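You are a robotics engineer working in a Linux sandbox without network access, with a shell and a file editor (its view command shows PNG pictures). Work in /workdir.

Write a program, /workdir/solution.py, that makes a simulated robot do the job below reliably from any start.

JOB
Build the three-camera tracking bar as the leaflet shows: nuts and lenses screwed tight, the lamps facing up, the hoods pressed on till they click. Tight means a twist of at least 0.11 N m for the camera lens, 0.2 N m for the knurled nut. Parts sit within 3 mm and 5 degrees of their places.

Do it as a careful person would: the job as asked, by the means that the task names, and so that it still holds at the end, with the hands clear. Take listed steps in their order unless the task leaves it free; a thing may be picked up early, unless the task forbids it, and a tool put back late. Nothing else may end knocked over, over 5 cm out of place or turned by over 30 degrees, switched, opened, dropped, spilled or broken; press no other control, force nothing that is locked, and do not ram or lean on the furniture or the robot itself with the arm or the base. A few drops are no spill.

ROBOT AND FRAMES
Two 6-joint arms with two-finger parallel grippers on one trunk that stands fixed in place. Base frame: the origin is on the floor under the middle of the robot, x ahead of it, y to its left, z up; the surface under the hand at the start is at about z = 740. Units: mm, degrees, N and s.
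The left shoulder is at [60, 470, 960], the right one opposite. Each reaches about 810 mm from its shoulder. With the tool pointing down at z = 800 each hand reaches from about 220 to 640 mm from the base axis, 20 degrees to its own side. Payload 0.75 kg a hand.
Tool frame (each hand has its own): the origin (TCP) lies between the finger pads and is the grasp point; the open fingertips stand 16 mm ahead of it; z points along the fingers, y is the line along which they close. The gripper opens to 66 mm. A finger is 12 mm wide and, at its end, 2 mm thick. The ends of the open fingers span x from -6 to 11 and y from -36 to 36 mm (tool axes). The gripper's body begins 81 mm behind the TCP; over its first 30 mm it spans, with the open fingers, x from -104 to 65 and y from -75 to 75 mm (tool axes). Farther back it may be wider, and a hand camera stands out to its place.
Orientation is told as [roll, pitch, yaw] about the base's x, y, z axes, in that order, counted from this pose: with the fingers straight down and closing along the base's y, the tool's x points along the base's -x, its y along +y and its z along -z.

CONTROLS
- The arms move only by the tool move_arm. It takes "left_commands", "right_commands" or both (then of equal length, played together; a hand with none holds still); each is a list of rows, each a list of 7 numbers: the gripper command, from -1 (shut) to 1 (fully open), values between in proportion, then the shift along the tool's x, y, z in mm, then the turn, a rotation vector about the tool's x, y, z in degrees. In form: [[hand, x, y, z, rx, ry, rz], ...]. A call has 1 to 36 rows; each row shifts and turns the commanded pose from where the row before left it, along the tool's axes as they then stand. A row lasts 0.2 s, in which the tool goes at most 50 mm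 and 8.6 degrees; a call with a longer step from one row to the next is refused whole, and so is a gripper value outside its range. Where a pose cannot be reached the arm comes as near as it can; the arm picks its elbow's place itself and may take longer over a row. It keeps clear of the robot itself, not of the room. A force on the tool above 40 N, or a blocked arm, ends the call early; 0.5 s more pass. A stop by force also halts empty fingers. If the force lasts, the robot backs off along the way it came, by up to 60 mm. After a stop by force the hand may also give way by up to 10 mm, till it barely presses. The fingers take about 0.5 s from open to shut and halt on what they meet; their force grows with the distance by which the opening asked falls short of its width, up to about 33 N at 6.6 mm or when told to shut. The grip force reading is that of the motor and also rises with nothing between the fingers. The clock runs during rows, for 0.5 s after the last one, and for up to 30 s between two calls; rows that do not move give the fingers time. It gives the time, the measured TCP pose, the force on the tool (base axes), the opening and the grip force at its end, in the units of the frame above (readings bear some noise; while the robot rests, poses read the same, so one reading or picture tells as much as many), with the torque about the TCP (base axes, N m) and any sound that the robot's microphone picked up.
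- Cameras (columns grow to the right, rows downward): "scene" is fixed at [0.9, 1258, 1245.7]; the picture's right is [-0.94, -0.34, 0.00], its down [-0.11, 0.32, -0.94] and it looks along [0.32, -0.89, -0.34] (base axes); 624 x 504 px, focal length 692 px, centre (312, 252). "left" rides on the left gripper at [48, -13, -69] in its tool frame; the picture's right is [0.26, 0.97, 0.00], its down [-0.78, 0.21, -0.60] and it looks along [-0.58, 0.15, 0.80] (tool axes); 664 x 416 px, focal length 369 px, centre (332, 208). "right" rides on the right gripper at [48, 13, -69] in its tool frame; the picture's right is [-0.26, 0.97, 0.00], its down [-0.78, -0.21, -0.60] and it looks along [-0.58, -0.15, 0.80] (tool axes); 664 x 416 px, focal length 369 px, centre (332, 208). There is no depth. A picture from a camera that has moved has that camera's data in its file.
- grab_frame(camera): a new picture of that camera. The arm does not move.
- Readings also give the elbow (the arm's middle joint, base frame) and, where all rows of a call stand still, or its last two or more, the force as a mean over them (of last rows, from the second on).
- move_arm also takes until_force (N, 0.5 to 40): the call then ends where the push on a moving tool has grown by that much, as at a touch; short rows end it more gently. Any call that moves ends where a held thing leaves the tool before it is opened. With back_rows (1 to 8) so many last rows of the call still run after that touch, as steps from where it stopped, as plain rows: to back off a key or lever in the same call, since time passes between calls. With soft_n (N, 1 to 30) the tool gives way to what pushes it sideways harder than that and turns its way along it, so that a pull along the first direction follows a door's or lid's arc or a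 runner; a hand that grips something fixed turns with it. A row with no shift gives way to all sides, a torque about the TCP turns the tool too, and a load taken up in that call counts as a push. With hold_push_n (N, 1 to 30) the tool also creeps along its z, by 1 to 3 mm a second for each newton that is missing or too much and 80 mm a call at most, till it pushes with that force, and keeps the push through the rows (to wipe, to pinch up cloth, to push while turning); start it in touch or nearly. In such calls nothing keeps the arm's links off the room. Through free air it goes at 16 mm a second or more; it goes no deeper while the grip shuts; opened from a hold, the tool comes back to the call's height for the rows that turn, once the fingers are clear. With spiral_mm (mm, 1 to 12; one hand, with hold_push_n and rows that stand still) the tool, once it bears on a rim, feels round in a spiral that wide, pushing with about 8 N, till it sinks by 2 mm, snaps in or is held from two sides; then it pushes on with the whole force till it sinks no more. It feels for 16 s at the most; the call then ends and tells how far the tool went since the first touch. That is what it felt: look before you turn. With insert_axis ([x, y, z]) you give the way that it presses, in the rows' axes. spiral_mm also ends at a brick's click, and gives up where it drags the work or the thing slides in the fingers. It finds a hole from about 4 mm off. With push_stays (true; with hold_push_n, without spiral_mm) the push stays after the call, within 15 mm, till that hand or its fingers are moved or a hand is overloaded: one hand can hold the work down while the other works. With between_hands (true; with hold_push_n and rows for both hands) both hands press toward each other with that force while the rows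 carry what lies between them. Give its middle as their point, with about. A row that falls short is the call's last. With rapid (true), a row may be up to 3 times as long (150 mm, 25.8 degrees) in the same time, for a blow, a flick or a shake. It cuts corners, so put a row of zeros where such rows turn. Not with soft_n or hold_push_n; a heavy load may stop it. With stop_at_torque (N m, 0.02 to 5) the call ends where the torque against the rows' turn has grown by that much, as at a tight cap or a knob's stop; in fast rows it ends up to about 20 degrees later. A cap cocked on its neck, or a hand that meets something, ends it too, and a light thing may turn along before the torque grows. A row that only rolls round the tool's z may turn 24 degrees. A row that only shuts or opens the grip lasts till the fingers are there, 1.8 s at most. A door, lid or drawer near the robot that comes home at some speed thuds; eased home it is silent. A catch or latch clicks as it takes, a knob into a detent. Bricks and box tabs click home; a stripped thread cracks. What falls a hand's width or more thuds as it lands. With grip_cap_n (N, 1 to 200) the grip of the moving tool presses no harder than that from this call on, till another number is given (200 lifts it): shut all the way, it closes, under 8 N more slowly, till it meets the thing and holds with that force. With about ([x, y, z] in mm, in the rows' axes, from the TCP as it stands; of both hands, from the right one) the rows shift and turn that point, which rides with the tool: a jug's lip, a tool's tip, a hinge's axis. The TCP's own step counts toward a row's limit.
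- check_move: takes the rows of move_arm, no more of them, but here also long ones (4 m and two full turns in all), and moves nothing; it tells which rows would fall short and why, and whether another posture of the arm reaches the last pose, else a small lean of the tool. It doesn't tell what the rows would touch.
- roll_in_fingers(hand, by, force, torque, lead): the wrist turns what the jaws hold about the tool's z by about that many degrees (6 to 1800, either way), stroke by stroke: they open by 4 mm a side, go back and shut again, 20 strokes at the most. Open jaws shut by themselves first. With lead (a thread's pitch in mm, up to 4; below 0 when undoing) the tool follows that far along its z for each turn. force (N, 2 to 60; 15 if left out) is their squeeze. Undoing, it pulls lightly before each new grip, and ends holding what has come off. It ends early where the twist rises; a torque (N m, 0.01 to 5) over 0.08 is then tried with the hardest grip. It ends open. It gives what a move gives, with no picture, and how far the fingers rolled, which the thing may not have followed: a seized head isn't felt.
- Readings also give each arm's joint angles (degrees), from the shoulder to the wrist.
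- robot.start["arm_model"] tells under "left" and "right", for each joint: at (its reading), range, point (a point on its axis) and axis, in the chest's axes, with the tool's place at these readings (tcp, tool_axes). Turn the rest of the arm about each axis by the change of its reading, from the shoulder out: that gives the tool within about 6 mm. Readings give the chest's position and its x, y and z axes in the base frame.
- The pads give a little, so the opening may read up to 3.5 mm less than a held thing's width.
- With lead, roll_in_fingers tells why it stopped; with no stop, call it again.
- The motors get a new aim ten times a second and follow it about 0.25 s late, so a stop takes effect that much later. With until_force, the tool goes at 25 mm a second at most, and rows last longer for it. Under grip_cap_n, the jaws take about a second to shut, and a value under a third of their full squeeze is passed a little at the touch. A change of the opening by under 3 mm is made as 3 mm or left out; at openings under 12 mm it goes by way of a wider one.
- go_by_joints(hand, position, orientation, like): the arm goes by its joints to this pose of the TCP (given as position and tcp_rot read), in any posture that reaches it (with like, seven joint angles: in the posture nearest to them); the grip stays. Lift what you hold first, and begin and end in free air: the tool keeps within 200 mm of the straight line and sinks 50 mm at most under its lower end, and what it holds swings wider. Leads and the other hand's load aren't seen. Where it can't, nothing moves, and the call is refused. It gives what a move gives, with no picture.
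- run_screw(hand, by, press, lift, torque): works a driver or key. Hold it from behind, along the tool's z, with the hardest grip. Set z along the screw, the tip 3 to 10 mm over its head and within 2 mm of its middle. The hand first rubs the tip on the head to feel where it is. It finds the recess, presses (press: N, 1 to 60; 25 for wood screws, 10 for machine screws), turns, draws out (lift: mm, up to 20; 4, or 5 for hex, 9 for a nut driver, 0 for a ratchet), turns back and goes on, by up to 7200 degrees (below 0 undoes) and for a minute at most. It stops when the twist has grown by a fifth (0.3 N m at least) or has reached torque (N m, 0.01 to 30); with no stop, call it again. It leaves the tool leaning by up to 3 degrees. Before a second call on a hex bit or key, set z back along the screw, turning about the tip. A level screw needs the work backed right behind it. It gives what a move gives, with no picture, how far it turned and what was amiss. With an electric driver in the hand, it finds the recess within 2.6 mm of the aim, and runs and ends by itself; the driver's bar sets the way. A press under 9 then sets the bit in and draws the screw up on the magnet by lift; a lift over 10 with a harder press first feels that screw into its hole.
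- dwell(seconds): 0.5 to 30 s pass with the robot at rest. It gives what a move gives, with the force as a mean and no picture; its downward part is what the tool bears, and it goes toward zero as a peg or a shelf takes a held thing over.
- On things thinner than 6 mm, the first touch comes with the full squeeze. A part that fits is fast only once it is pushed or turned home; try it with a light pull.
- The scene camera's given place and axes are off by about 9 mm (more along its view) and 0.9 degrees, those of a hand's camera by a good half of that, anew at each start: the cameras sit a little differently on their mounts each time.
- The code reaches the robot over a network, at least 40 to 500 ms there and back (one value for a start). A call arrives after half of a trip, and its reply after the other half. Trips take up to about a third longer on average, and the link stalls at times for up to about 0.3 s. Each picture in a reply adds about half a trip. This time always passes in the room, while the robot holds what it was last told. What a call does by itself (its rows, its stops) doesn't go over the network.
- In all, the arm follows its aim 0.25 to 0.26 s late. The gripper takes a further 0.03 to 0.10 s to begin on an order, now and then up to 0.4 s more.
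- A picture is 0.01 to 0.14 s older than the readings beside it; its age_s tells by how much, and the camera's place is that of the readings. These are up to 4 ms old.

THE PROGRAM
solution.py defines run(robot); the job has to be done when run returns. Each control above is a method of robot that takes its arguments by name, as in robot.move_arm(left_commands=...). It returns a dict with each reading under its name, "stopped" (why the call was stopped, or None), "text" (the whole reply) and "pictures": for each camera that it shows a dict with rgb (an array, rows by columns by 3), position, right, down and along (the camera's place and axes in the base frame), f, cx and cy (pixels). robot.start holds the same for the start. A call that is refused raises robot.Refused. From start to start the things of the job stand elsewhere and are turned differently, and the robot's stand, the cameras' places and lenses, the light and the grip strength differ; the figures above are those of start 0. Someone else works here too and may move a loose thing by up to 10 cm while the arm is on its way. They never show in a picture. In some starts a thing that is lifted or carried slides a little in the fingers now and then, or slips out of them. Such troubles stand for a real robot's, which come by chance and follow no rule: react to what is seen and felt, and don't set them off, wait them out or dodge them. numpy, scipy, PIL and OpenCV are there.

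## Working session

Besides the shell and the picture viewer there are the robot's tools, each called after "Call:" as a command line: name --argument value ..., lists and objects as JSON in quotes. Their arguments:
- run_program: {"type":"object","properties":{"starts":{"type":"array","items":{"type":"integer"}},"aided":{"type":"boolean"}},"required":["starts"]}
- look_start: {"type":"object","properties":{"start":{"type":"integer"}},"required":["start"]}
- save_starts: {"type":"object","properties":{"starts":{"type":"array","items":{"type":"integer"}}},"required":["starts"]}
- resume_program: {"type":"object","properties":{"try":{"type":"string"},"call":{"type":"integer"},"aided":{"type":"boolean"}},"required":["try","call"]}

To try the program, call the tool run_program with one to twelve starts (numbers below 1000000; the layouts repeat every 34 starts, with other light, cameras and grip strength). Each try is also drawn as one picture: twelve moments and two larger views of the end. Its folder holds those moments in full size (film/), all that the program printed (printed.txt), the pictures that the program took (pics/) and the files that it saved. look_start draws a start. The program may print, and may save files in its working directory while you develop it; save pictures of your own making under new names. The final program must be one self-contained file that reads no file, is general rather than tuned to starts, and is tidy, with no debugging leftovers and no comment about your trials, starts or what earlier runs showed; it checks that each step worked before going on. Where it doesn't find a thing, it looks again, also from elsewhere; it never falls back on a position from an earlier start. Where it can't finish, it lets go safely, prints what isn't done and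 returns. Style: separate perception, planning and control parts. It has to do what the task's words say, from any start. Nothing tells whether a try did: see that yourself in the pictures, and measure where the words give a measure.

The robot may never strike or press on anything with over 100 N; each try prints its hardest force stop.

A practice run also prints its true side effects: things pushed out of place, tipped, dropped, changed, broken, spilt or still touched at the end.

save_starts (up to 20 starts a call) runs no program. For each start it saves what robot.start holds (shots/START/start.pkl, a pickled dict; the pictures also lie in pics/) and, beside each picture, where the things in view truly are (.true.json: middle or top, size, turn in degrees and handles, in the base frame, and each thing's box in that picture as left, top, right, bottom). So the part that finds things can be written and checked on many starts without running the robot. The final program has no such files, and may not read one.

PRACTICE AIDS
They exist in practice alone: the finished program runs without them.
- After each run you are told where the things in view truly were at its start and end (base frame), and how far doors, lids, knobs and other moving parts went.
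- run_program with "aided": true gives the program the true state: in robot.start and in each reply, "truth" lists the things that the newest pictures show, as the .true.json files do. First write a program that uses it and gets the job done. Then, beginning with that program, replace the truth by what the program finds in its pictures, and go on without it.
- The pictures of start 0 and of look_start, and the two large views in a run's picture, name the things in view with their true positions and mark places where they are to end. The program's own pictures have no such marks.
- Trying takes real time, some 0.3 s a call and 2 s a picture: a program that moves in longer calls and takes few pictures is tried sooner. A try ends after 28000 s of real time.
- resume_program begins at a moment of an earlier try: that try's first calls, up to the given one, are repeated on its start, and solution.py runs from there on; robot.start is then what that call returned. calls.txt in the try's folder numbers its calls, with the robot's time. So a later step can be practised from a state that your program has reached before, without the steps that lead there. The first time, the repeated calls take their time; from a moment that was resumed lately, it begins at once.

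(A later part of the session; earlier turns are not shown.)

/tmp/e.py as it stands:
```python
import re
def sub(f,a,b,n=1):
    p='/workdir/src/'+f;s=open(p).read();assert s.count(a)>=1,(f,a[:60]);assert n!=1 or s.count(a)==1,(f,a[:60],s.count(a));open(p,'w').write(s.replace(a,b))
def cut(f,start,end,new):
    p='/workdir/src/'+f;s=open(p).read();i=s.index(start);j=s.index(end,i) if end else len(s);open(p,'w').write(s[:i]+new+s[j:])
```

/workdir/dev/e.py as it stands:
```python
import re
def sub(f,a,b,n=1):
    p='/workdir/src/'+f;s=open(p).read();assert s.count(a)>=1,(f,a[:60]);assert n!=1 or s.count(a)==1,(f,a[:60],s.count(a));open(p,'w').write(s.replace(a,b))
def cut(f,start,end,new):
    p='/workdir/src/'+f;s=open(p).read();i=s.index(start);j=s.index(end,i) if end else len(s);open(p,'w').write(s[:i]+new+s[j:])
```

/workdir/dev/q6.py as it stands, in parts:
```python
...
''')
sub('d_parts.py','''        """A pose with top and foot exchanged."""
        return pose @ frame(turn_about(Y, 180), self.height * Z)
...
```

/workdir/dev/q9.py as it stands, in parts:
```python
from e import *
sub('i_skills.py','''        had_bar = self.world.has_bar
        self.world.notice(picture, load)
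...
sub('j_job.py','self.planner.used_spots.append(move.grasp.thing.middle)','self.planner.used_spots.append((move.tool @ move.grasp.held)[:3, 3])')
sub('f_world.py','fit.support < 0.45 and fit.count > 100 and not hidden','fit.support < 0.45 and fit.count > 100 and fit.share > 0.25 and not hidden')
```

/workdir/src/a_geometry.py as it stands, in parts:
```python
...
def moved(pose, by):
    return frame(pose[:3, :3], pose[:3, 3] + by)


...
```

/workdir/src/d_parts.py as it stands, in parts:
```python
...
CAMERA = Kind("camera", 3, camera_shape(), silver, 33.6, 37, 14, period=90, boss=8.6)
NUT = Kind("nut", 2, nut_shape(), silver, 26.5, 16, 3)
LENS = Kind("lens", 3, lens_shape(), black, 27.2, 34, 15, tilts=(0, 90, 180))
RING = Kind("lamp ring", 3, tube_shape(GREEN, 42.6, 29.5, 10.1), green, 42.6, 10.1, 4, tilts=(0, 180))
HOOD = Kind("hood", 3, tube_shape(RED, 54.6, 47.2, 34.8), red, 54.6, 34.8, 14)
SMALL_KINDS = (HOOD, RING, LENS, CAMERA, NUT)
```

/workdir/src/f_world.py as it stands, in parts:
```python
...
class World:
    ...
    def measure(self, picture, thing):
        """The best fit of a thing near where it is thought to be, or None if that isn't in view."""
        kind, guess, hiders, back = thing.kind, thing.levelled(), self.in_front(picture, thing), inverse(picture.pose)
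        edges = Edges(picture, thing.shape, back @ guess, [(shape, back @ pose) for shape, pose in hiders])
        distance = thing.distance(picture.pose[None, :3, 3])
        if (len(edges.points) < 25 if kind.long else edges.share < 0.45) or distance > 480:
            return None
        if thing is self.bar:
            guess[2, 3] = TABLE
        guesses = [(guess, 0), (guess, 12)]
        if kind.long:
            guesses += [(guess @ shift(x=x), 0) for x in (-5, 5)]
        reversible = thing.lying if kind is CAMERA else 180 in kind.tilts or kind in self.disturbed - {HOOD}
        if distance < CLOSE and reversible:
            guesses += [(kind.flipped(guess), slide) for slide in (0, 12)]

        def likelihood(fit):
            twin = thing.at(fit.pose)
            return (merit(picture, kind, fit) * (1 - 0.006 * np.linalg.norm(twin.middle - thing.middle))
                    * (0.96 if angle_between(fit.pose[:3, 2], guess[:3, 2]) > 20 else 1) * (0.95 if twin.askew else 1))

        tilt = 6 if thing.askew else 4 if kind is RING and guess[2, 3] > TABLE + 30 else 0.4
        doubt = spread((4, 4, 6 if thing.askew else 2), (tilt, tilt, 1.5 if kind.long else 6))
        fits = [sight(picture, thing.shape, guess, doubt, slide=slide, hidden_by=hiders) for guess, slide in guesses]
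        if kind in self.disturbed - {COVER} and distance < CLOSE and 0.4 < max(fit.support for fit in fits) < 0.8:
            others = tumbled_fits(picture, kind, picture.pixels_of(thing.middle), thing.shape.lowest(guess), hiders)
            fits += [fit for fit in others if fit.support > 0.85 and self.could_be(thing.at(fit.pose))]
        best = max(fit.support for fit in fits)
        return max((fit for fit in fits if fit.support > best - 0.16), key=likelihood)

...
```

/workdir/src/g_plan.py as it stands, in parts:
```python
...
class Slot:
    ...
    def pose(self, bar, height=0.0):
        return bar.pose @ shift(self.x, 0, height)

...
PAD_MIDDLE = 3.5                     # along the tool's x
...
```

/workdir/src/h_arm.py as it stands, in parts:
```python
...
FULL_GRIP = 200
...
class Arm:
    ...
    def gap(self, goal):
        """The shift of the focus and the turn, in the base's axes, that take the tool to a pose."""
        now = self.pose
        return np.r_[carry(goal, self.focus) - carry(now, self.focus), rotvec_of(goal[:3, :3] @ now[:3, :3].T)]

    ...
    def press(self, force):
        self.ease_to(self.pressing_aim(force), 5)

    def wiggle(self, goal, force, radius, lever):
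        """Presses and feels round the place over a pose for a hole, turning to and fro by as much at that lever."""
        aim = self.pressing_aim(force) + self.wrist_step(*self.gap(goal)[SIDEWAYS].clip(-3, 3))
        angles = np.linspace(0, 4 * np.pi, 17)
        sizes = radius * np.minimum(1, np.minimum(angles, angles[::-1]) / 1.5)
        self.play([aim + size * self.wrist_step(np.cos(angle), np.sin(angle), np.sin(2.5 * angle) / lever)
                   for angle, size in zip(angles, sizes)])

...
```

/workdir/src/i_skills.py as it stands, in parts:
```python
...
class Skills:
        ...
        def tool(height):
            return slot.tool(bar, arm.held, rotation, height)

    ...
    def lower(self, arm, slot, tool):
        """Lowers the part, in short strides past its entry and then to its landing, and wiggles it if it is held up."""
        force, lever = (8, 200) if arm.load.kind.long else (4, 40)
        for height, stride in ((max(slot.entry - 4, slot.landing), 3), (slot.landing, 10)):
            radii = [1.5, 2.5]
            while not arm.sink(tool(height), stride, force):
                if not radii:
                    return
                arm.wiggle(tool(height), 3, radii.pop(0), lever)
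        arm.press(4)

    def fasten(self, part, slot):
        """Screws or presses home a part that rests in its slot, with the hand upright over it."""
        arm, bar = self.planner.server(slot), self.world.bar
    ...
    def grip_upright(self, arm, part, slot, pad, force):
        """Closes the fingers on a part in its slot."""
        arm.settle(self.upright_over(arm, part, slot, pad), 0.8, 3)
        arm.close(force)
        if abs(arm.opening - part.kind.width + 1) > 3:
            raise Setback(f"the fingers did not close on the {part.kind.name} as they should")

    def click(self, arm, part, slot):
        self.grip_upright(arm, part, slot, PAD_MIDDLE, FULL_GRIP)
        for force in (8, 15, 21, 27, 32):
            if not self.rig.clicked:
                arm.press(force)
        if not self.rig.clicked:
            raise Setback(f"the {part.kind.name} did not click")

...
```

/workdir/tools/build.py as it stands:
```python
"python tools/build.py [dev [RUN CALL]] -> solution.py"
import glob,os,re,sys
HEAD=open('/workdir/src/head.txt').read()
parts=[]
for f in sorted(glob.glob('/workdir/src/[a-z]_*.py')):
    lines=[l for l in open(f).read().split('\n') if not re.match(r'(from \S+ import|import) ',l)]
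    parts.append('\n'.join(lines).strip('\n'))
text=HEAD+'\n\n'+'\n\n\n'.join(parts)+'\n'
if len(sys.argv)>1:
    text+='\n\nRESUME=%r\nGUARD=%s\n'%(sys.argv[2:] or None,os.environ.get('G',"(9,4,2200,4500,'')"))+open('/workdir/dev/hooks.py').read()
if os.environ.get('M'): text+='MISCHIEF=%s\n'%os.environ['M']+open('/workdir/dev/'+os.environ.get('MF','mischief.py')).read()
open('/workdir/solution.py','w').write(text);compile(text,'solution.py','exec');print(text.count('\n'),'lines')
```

```bash
cd /workdir/dev && cat > r8.py <<'E'
from e import *
sub('i_skills.py','''                arm.wiggle(tool(height), 3, radii.pop(0), lever)
        arm.press(4)
''','''                arm.wiggle(tool(height), 3, radii.pop(0), lever)
        if slot.kind in ON_COLLAR:
            arm.wiggle(tool(slot.landing), 3, 2.3, lever)
        arm.press(4)
''')
sub('i_skills.py','''        """Lowers the part, in short strides past its entry and then to its landing, and wiggles it if it is held up."""
''','''        """Lowers the part, in short strides past its entry and then to its landing, and wiggles it if it is held up.

        A collar is too low to be felt as a hold-up, so what goes in or round one is always wiggled.
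        """
''')
sub('i_skills.py','''        self.grip_upright(arm, part, slot, PAD_MIDDLE, FULL_GRIP)
        for force in (8, 15, 21, 27, 32):
            if not self.rig.clicked:
                arm.press(force)
''','''        """Centres a hood on its collar and presses ever harder, till it clicks or the fingers slide down it."""
        self.grip_upright(arm, part, slot, PAD_MIDDLE, FULL_GRIP)
        centred = moved(arm.pose, (slot.pose(self.world.bar)[:3, 3] - part.middle) * (1, 1, 0))
        arm.wiggle(centred, 4, 2, 40)
        for force in (8, 15, 21, 27, 32):
            if not self.rig.clicked and arm.gap(centred)[2] < 7:
                arm.press(force)
''')
sub('d_parts.py','''SMALL_KINDS = (HOOD, RING, LENS, CAMERA, NUT)
''','''SMALL_KINDS = (HOOD, RING, LENS, CAMERA, NUT)
ON_COLLAR = (RING, HOOD)                 # these may come to rest a little tilted, on a collar's edge
''')
sub('f_world.py','4 if kind is RING and guess','4 if kind in ON_COLLAR and guess')
E
python r8.py; cd ..; awk '/step lamp ring x1/{f=1} /step hood/{f=0} f' runs/041_start226/out.txt | grep -v settle | cut -c1-200 | tail -22; G="(9,5,2400,1500,'')" python tools/build.py dev 041_start226 1062
```

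```text
         rel [-0.8  0.9 47.1] tilt 2.2 yaw 0.00 T [-2.  1.] 46.0 held [ 5.9  0.  21.8] open 40.3
    look 897 r chassis s0.93 [427.6 -56.6 747.1] y89.7 t0.2 |T [430.0, -51.0, 770.0] y-90.0 t0 ; ring s0.00 [427.  -57.1 790.9] y-13.2 t5.2 |T [429.0, -52.0, 791.0] y-163.0 t5
         rel [-0.8  0.7 46.3] tilt 5.4 yaw 0.00 T [-1.  1.] 43.0
== call 897 t 1641 real 2195 step lamp ring x1 missing []
  MOVE right lamp ring [427.  -57.1 790.9] lean 0 twist 0 yaw 45 -> ('slot', 0.0) [427.5 -56.7 789.7] yaw 0
    look 899 r ring s0.00 [427.1 -57.  791.9] y-13.0 t5.4 |T [429.0, -52.0, 791.0] y-163.0 t5
      sink True [ 1.9 -2.8 68.2] F [0.9 0.4 1.6]
    taken open 41.4 off [ 0.5 -0.3 -0.3] F [1.7 2.7 3.9]
    look 905 r chassis s0.97 [427.  -56.  747.5] y89.8 t0.1 |T [430.0, -51.0, 770.0] y-90.0 t0 ; ring s0.99 [429.1 -58.8 841.2] y-58.3 t5.5 |T [431.0, -54.0, 841.0] y154.0 t4
         rel [-3.  -1.8 96.1] tilt 5.5 yaw 0.00 T [-3. -1.] 93.0 held [ 2.6 -0.1 22.2] open 41.4
    look 908 r chassis s0.97 [427.7 -55.9 747.4] y89.9 t0.6 |T [430.0, -51.0, 770.0] y-90.0 t0 ; ring s0.99 [426.9 -56.3 827.5] y-58.3 t1.0 |T [429.0, -52.0, 828.0] y154.0 t1
         rel [-0.2  0.  82.6] tilt 1.6 yaw -0.00 T [-1.  1.] 82.0 held [ 2.5 -0.2 22.3] open 41.4
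      sink True [-0.2  0.  82.6] [ 0.5  0.5 81.5] [ 0.5  0.1 80. ] [-1.4  1.4 75.1] [-1.1  0.9 70. ] F [-2.7 -3.4  3.4]
      sink False [-1.1  0.9 70. ] [-0.1  0.2 65.3] [ 0.2 -0.3 63.1] [ 0.4 -0.2 62.1] F [1.  0.3 1.5]
      wiggle 1.5 -> [-1.6  1.3 58. ] F [-5.2 -5.6  0.7]
      sink True [-1.6  1.3 58. ] [-0.9  0.8 48.2] [ 1.  -0.9 47.6] [ 0.   0.3 45. ] F [-3.5 -3.5  2.4]
      press 4 [ 0.   0.3 45. ] -> [ 0.3  0.3 44.8] F [5.1 7.  7.2]
    look 921 r chassis s0.97 [427.8 -55.6 747.4] y89.5 t0.4 |T [430.0, -51.0, 770.0] y-90.0 t0 ; ring s0.88 [427.4 -55.7 790.6] y-58.7 t2.5 |T [429.0, -51.0, 790.0] y153.0 t1
         rel [-0.2  0.5 45.7] tilt 2.8 yaw -0.00 T [-0.  1.] 44.0 held [ 2.1 -0.1 21.1] open 41.4
    look 925 r chassis s0.98 [427.1 -55.9 747.5] y89.7 t0.2 |T [430.0, -51.0, 770.0] y-90.0 t0 ; ring s0.00 [426.8 -55.2 790.3] y-58.6 t0.3 |T [430.0, -51.0, 789.0] y153.0 t0
         rel [ 0.6  0.4 45.3] tilt 0.3 yaw 0.00 T [0. 0.] 44.0
== call 925 t 1690 real 2277 step lamp ring x1 missing []
2693 lines
```

Call:
resume_program --try "041_start226" --call 1062 --aided true

```text
start 226: the program ran to its end; ended at 1924 s after 0 calls; force stops 0; side effects: none; picture: runs/043_start226/film.png
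truly, at the start (base frame, mm): tracker chassis middle [430.0, -50.0, 770.0], turned -90.0 degrees; tracker cover middle [560.0, -12.0, 758.0], turned -105.0 degrees; tracker camera middle [348.0, 65.0, 758.0], turned -12.0 degrees; lamp ring middle [620.0, -380.0, 745.0], turned -147.0 degrees; tracker camera middle [567.0, 353.0, 758.0], turned -119.0 degrees; lamp ring middle [531.0, -286.0, 745.0], turned -92.0 degrees; tracker camera middle [312.0, 299.0, 758.0], turned -178.0 degrees; lamp ring middle [502.0, -535.0, 745.0], turned -36.0 degrees; camera lens middle [402.0, 402.0, 754.0], turned 96.0 degrees; lens hood middle [309.0, -336.0, 758.0], turned 20.0 degrees; camera lens middle [347.0, 159.0, 754.0], turned -127.0 degrees; lens hood middle [310.0, -147.0, 758.0], turned 110.0 degrees; camera lens middle [388.0, 348.0, 754.0], turned -24.0 degrees; lens hood middle [501.0, -448.0, 758.0], turned -77.0 degrees; knurled nut middle [266.0, 8.0, 748.0], turned 50.0 degrees; knurled nut middle [403.0, -335.0, 748.0], turned -163.0 degrees
truly, at the end (base frame, mm): tracker chassis middle [430.0, -51.0, 770.0], turned -90.0 degrees; tracker cover middle [430.0, -51.0, 769.0], turned -90.0 degrees; tracker camera middle [429.0, -211.0, 769.0], turned -90.0 degrees; lamp ring middle [429.0, -52.0, 789.0], turned 153.0 degrees; tracker camera middle [430.0, -51.0, 769.0], turned 90.0 degrees; camera lens middle [430.0, 109.0, 798.0], turned 135.0 degrees; lens hood middle [430.0, -211.0, 802.0], turned -10.0 degrees; camera lens middle [429.0, -211.0, 798.0], turned 43.0 degrees; lens hood middle [430.0, 109.0, 802.0], turned -173.0 degrees; camera lens middle [430.0, -51.0, 798.0], turned 29.0 degrees; lens hood middle [427.0, -55.0, 804.0], turned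 -77.0 degrees; knurled nut middle [430.0, 29.0, 792.0], turned 92.0 degrees; knurled nut middle [430.0, -131.0, 792.0], turned 150.0 degrees; tracker leaflet middle [803.0, -100.0, 873.0], turned -88.0 degrees
dev abort
```

```bash
cd /workdir && ls && wc -l src/*.py && G="(9,5,2400,9000,'')" python tools/build.py dev 041_start226 1062
```

```text
backup
dev
pics
runs
shots
solution.py
src
start0
tools
view
   117 src/a_geometry.py
    93 src/b_kinematics.py
   365 src/c_vision.py
   188 src/d_parts.py
   213 src/e_finding.py
   282 src/f_world.py
   528 src/g_plan.py
   254 src/h_arm.py
   345 src/i_skills.py
   152 src/j_job.py
  2537 total
2693 lines
```

Call:
resume_program --try "041_start226" --call 1062 --aided true

```text
start 226: the program ran to its end; ended at 1955 s after 16 calls; force stops 0; side effects: none; picture: runs/044_start226/film.png
truly, at the start (base frame, mm): tracker chassis middle [430.0, -50.0, 770.0], turned -90.0 degrees; tracker cover middle [560.0, -12.0, 758.0], turned -105.0 degrees; tracker camera middle [348.0, 65.0, 758.0], turned -12.0 degrees; lamp ring middle [620.0, -380.0, 745.0], turned -147.0 degrees; tracker camera middle [567.0, 353.0, 758.0], turned -119.0 degrees; lamp ring middle [531.0, -286.0, 745.0], turned -92.0 degrees; tracker camera middle [312.0, 299.0, 758.0], turned -178.0 degrees; lamp ring middle [502.0, -535.0, 745.0], turned -36.0 degrees; camera lens middle [402.0, 402.0, 754.0], turned 96.0 degrees; lens hood middle [309.0, -336.0, 758.0], turned 20.0 degrees; camera lens middle [347.0, 159.0, 754.0], turned -127.0 degrees; lens hood middle [310.0, -147.0, 758.0], turned 110.0 degrees; camera lens middle [388.0, 348.0, 754.0], turned -24.0 degrees; lens hood middle [501.0, -448.0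, 758.0], turned -77.0 degrees; knurled nut middle [266.0, 8.0, 748.0], turned 50.0 degrees; knurled nut middle [403.0, -335.0, 748.0], turned -163.0 degrees
truly, at the end (base frame, mm): tracker chassis middle [430.0, -52.0, 770.0], turned -90.0 degrees; tracker cover middle [430.0, -51.0, 769.0], turned -90.0 degrees; lens hood middle [430.0, -211.0, 802.0], turned -10.0 degrees; camera lens middle [429.0, -211.0, 798.0], turned 43.0 degrees; lens hood middle [430.0, 109.0, 802.0], turned -173.0 degrees; camera lens middle [430.0, -51.0, 798.0], turned 29.0 degrees; lens hood middle [430.0, -51.0, 802.0], turned -77.0 degrees; knurled nut middle [430.0, 28.0, 792.0], turned 92.0 degrees; knurled nut middle [430.0, -132.0, 792.0], turned 150.0 degrees
The tracking bar is built.
```

```bash
cd /workdir && cat src/i_skills.py
```

```text
from h_arm import *
# ======================================================================================
# Control: handling the parts, checked by sight and touch
# ======================================================================================

STROKE = 160.0           # of the wrist, either way, when screwing
CARRYING_SHIFT = 24.0    # in one row


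class Skills:
    def __init__(self, rig, world, planner):
        self.rig, self.world, self.planner = rig, world, planner
        self.grasp = None            # of the part that is carried

    # Seeing

    @property
    def holder(self):
        return next((arm for arm in self.rig.arms if arm.load), None)

    def look(self, arm, *needed):
        """Brings the world up to date from a picture, which has to show the needed things."""
        self.check_load()
        picture, holder = arm.look(), self.holder
        load = holder and holder.load
        if load:
            load.pose = holder.pose @ holder.held
            if holder is arm or load in needed:
                self.measure_load(holder, picture, 0.6 if holder is arm else 3)
        self.world.notice(picture, load)
        for thing in needed:
            if not (thing.fresh and thing in self.world.things):
                if thing in self.world.things and thing is not load:
                    self.world.lose(thing)
                raise Setback(f"the {thing.kind.name} is not seen where it should be")

    def measure_load(self, arm, picture, play):
        """Finds how the part sits in the fingers, in which it may have slid or swung; play is the doubt across them."""
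        part, tool, fits = arm.load, arm.pose, []
        hiders = self.world.in_front(picture, part)
        for mm, degrees, slide in ((2.5, 5, 0), (6, 15, 10)):
            fits.append(sight(picture, part.shape, part.pose, spread((mm, play, mm), (1, degrees, 1)),
                              tool[:3, :3], slide, hiders))
            if fits[-1].support > 0.85:
                break
        fit = max(fits, key=lambda fit: fit.support)
        part.fresh = fit.support > GOOD_SUPPORT
        if part.fresh:
            part.pose, arm.held = fit.pose, inverse(tool) @ fit.pose

    def check_load(self):
        arm = self.holder
        if arm and arm.opening < self.grasp.width - 8:
            part, arm.load = arm.load, None
            self.world.lose(part.at(arm.pose @ arm.held))
            raise Setback(f"the {part.kind.name} has slipped out of the fingers")

    # Getting about

    def travel(self, arm, goal):
        self.park(arm.other)
        self.go(arm, goal)

    def park(self, arm):
        if np.linalg.norm(arm.pose[:3, 3] - rest_pose(arm)[:3, 3]) > 40:
            self.go(arm, rest_pose(arm))

    def go(self, arm, goal):
        joints = arm.posture(goal)
        if joints is None:
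            raise Setback("a pose is out of reach")
        spheres = hand_spheres(arm, arm.opening if arm.load else max(arm.grip, arm.opening))
        if arm.load:
            spheres = np.vstack([spheres, part_spheres(arm.load, arm.held)])
        postures = self.planner.route(arm, goal, joints, spheres, arm.load)
        path = arm.line(arm.joints, arm.calibration.tool(postures[0])) if (postures[0] != arm.joints).any() else []
        for start, end in zip(postures, postures[1:]):
            path += arm.arc(start, end, CARRYING_SHIFT if arm.load else ROW_SHIFT)
        if rows_between(arm.calibration.tool(path[-1]), goal) > 0.02:
            path += arm.line(path[-1], goal, speed=25)
        arm.follow(path)
        self.check_load()

    def view(self, arm, tool):
        arm.grip = FULL_OPENING
        self.travel(arm, tool)
        self.look(arm)

    # Taking and leaving

    def take(self, grasp):
        """Closes the fingers on a thing, and returns its pose in the tool frame."""
        arm, planned, name = grasp.arm, grasp.planned, grasp.thing.kind.name
        arm.grip = min(FULL_OPENING, grasp.opening + 10)
        self.travel(arm, planned @ shift(z=-STAND_OFF))
        self.look(arm, grasp.thing)
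        tool = grasp.tool()
        if (rows_between(planned, tool, 20, 15) > 1 or arm.chain.stretch(tool) > MAX_STRETCH + 10
                or self.planner.room(tool, hand_spheres(arm, grasp.opening), grasp.thing) < 0.5):
            raise Setback(f"the {name} lies otherwise than planned for")
        arm.grip = grasp.opening
        over = moved(tool, max(0.0, 6.5 - grasp.tip) * Z)
        path = arm.line(arm.joints, tool @ shift(z=8 - STAND_OFF), speed=10)
        arm.follow(path + arm.line(path[-1], over, speed=10))
        arm.settle(over, 1.2, 4)
        arm.sink(tool, 3, 2)
        held = grasp.held_from(arm.pose)
        arm.close()
        if not -5 < arm.opening - grasp.width < 1.2 + abs(grasp.twist) / 2:
            self.let_go(arm)
            raise Setback(f"the fingers did not close on the {name} as they should")
        return held

    def make(self, move):
        grasp, arm = move.grasp, move.grasp.arm
        held = self.take(grasp)
        if move.drags:
            return self.drag(arm, grasp.thing, held, move.tool @ grasp.held)
        arm.load, arm.held, arm.jams, self.grasp = grasp.thing, held, 0, grasp
        arm.glide(moved(arm.pose, 30 * Z), speed=15)
        if move.slot:
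            return self.insert(arm, move.slot, move.tool[:3, :3])
        return self.put_down(arm, move.tool)

    def let_go(self, arm):
        arm.relax()
        arm.open_to(max(arm.opening + 16, 46))
        if arm.load:
            arm.load.pose, arm.load = arm.pose @ arm.held, None
        arm.glide(arm.pose @ shift(z=-STAND_OFF), speed=20)

    def put_down(self, arm, tool):
        """Sets the part on the table under this pose, where a light push also lays it flat."""
        part = arm.load
        spot = part.at(tool @ arm.held).middle
        self.travel(arm, moved(tool, 25 * Z))
        self.look(arm)
        tool = resting_tool(part, arm.held, tool[:3, :3], spot)
        if not self.planner.is_free(part.at(tool @ arm.held), 3):
            raise Setback(f"the place for the {part.kind.name} is not free")
        arm.glide(tool, speed=5, free=False)
        arm.press(3)
        self.let_go(arm)
        part.pose = part.settled()
        self.look(arm)

    def drag(self, arm, thing, held, goal):
        arm.haul(goal @ inverse(held))
        self.world.place(thing, arm.pose @ held)
        self.let_go(arm)
        self.look(arm)

    # Fitting

    def insert(self, arm, slot, rotation):
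        """Brings the part over its slot by sight, lowers it in, and lets go once it is seen to be in.

        The cover hides the chassis from the hand that holds it, so the other hand watches.
        """
        part, bar, watcher = arm.load, self.world.bar, arm

        def tool(height):
            return slot.tool(bar, arm.held, rotation, height)

        if not self.world.has_bar:
            raise Setback("the chassis is not where it was")
        if part.kind.long:
            watcher = arm.other
            self.go(watcher, self.planner.watching_view(watcher))
            self.look(watcher, bar)
        self.go(arm, tool(slot.approach))
        for _ in range(4):
            self.align(arm, watcher, slot, tool)
            self.lower(arm, slot, tool)
            self.look(watcher, bar, part)
            if slot.holds(bar, part):
                slot.filled += 1
                self.let_go(arm)
                return self.look(watcher, bar, part)
            arm.relax()
            arm.glide(moved(arm.pose, max(8, slot.entry + 14 - slot.height_of(bar, part)) * Z), speed=6)
        raise Setback(f"the {part.kind.name} does not go in")

    def align(self, arm, watcher, slot, tool):
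        """Brings the part to a little over its entry, till a picture shows it there."""
        part, bar = arm.load, self.world.bar
        spheres = hand_spheres(arm, self.grasp.opening)
        for attempt in range(4):
            self.look(watcher, bar, part)
            goal = tool(slot.entry + 7)
            if arm.posture(goal) is None or self.planner.room(tool(slot.landing), spheres[spheres[:, 2] < 8], part) < 0:
                raise Setback(f"the {part.kind.name} sits too askew in the fingers")
            gap = np.abs(carry(goal @ arm.held, part.shape.points) - carry(part.pose, part.shape.points)).max(0)
            if attempt and gap[:2].max() < 1.5 and gap[2] < 5:
                return
            arm.settle(goal, 0.8)

    def lower(self, arm, slot, tool):
        """Lowers the part, in short strides past its entry and then to its landing, and wiggles it if it is held up.

        A collar is too low to be felt as a hold-up, so what goes in or round one is always wiggled.
        """
        force, lever = (8, 200) if arm.load.kind.long else (4, 40)
        for height, stride in ((max(slot.entry - 4, slot.landing), 3), (slot.landing, 10)):
            radii = [1.5, 2.5]
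            while not arm.sink(tool(height), stride, force):
                if not radii:
                    return
                arm.wiggle(tool(height), 3, radii.pop(0), lever)
        if slot.kind in ON_COLLAR:
            arm.wiggle(tool(slot.landing), 3, 2.3, lever)
        arm.press(4)

    def fasten(self, part, slot):
        """Screws or presses home a part that rests in its slot, with the hand upright over it."""
        arm, bar = self.planner.server(slot), self.world.bar
        over = slot.pose(bar, slot.grip + 42)[:3, 3]
        arm.grip = min(FULL_OPENING, part.kind.width + 20)
        self.travel(arm, frame(hand_axes(bearing(arm, over)), over))
        self.look(arm, bar, part)
        if np.linalg.norm(part.middle[:2] - slot.pose(bar)[:2, 3]) > 8:
            slot.turned = 0.0
        if not slot.holds(bar, part):
            raise Setback(f"the {part.kind.name} does not rest in its place")
        self.descend(arm, self.upright_over(arm, part, slot, 0 if slot.turns else PAD_MIDDLE), 30 if part.kind is HOOD else 24)
        if slot.turns:
            self.screw(arm, part, slot)
        else:
            self.click(arm, part, slot)
        self.let_go(arm)
        part.pose = moved(part.pose, (slot.seat - slot.height_of(bar, part)) * Z)
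        self.look(arm, bar, part)
        if slot.height_of(bar, part) > slot.seat + 3:
            raise Setback(f"the {part.kind.name} is not home")

    def descend(self, arm, tool, height):
        """Takes the open fingers down round a part, once they are well centred at that height over it."""
        arm.settle(moved(tool, height * Z), 1.5, 4)
        if np.linalg.norm(arm.gap(tool)[:2]) < 3.5:
            arm.glide(tool, speed=6)
        if np.linalg.norm(arm.gap(tool)[:3]) > 7:
            arm.glide(moved(arm.pose, 30 * Z), speed=10)
            raise Setback("the open fingers did not get down round the part")

    def upright_over(self, arm, part, slot, pad):
        """The tool's pose, upright and rolled as it is now, with the part's axis at that x between the pads."""
        rotation = turn_between(arm.pose[:3, 2], -Z) @ arm.pose[:3, :3]
        return frame(rotation, (*part.middle[:2], TABLE + slot.grip)) @ shift(x=-pad)

    def grip_upright(self, arm, part, slot, pad, force):
        """Closes the fingers on a part in its slot."""
        arm.settle(self.upright_over(arm, part, slot, pad), 0.8, 3)
        arm.close(force)
        if abs(arm.opening - part.kind.width + 1) > 3:
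            raise Setback(f"the fingers did not close on the {part.kind.name} as they should")

    def click(self, arm, part, slot):
        """Centres a hood on its collar and presses ever harder, till it clicks or the fingers slide down it."""
        self.grip_upright(arm, part, slot, PAD_MIDDLE, FULL_GRIP)
        centred = moved(arm.pose, (slot.pose(self.world.bar)[:3, 3] - part.middle) * (1, 1, 0))
        arm.wiggle(centred, 4, 2, 40)
        for force in (8, 15, 21, 27, 32):
            if not self.rig.clicked and arm.gap(centred)[2] < 7:
                arm.press(force)
        if not self.rig.clicked:
            raise Setback(f"the {part.kind.name} did not click")

    def screw(self, arm, part, slot):
        """Runs the part down in light strokes, feels on for where it binds, and tightens it.

        The wrist's own friction changes with its angle, so the tightening is first gone through with the hand open.
        """
        opening, friction, bound = arm.grip, None, slot.turned > 0
        for stroke in range(int(2 * slot.turns) + 12):
            free = 360 * (slot.turns - slot.turned)
            light = free > 20 and not bound
            arm.roll_to(-STROKE)
            if bound and friction is None:
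                friction = np.array(list(self.twists(arm)))
                arm.roll_to(-STROKE)
            if (bound or stroke % 3 == 0) and not (self.world.confirm(arm.look(), part) and part.fresh):
                raise Setback(f"the {part.kind.name} is not seen on the bar")
            self.grip_upright(arm, part, slot, *((1.5, 20) if light else (PAD_MIDDLE, FULL_GRIP)))
            arm.press(3)
            twist = 0.0
            if bound:
                twist = self.tighten(arm, slot, friction)
                bound = twist > 0.5 * slot.twist + 0.03
            elif light:
                bound = arm.roll_to(min(STROKE, free - STROKE), 16, stop_at_torque=0.12)
            else:
                self.feel_on(arm)
                bound = True
            slot.turned += (arm.roll + STROKE) / 360
            if twist > 1.2 * slot.twist:
                if slot.turned > 0.8 * slot.turns:
                    return
                self.undo(arm, part, slot, opening)
                raise Setback(f"the {part.kind.name} got tight too soon")
            arm.relax()
            arm.open_to(opening)
        slot.turned = 0.0
        raise Setback(f"the {part.kind.name} does not get tight")

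    def feel_on(self, arm):
        """Rolls on in steps till the twist rises or the fingers begin to slide off."""
        width, place = arm.opening, arm.pose[:3, 3]
        for angle in range(12, 170, 12):
            if (arm.roll_to(angle - STROKE) or arm.twist > 0.27 or arm.opening < width - 2
                    or np.linalg.norm(arm.pose[:2, 3] - place[:2]) > 4):
                return

    def undo(self, arm, part, slot, opening):
        """Backs a part off its thread again."""
        for _ in range(int(slot.turned * 180 / STROKE + 1.2)):
            arm.relax()
            arm.open_to(opening)
            arm.roll_to(STROKE)
            self.grip_upright(arm, part, slot, PAD_MIDDLE, FULL_GRIP)
            arm.roll_to(-STROKE, 16)
        slot.turned = 0.0

    def twists(self, arm):
        """Rolls on from the start of a stroke in small steps, and gives the twist after each."""
        for angle in range(4, 37, 4):
            if arm.roll_to(angle - STROKE):
                return
            yield arm.twist

    def tighten(self, arm, slot, friction):
        """Turns on till the twist is well over what is asked or the grip gives. Returns the twist reached."""
        width, twists = arm.opening, [0.0, 0.0, 0.0]
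        for twist, idle in zip(self.twists(arm), friction):
            twists.append(twist - idle)
            if np.mean(twists[-3:]) > 1.4 * slot.twist + 0.04 or arm.opening < width - 2:
                break
        return np.convolve(twists, np.ones(3) / 3, "valid").max()

    def recover(self, arm):
        """Gets a hand clear after a setback. A part that it carries stays in it, unless that is stuck fast."""
        if arm.load and arm.jams < 2:
            self.check_load()
            arm.relax()
        elif arm.grip == 0:
            self.let_go(arm)
```

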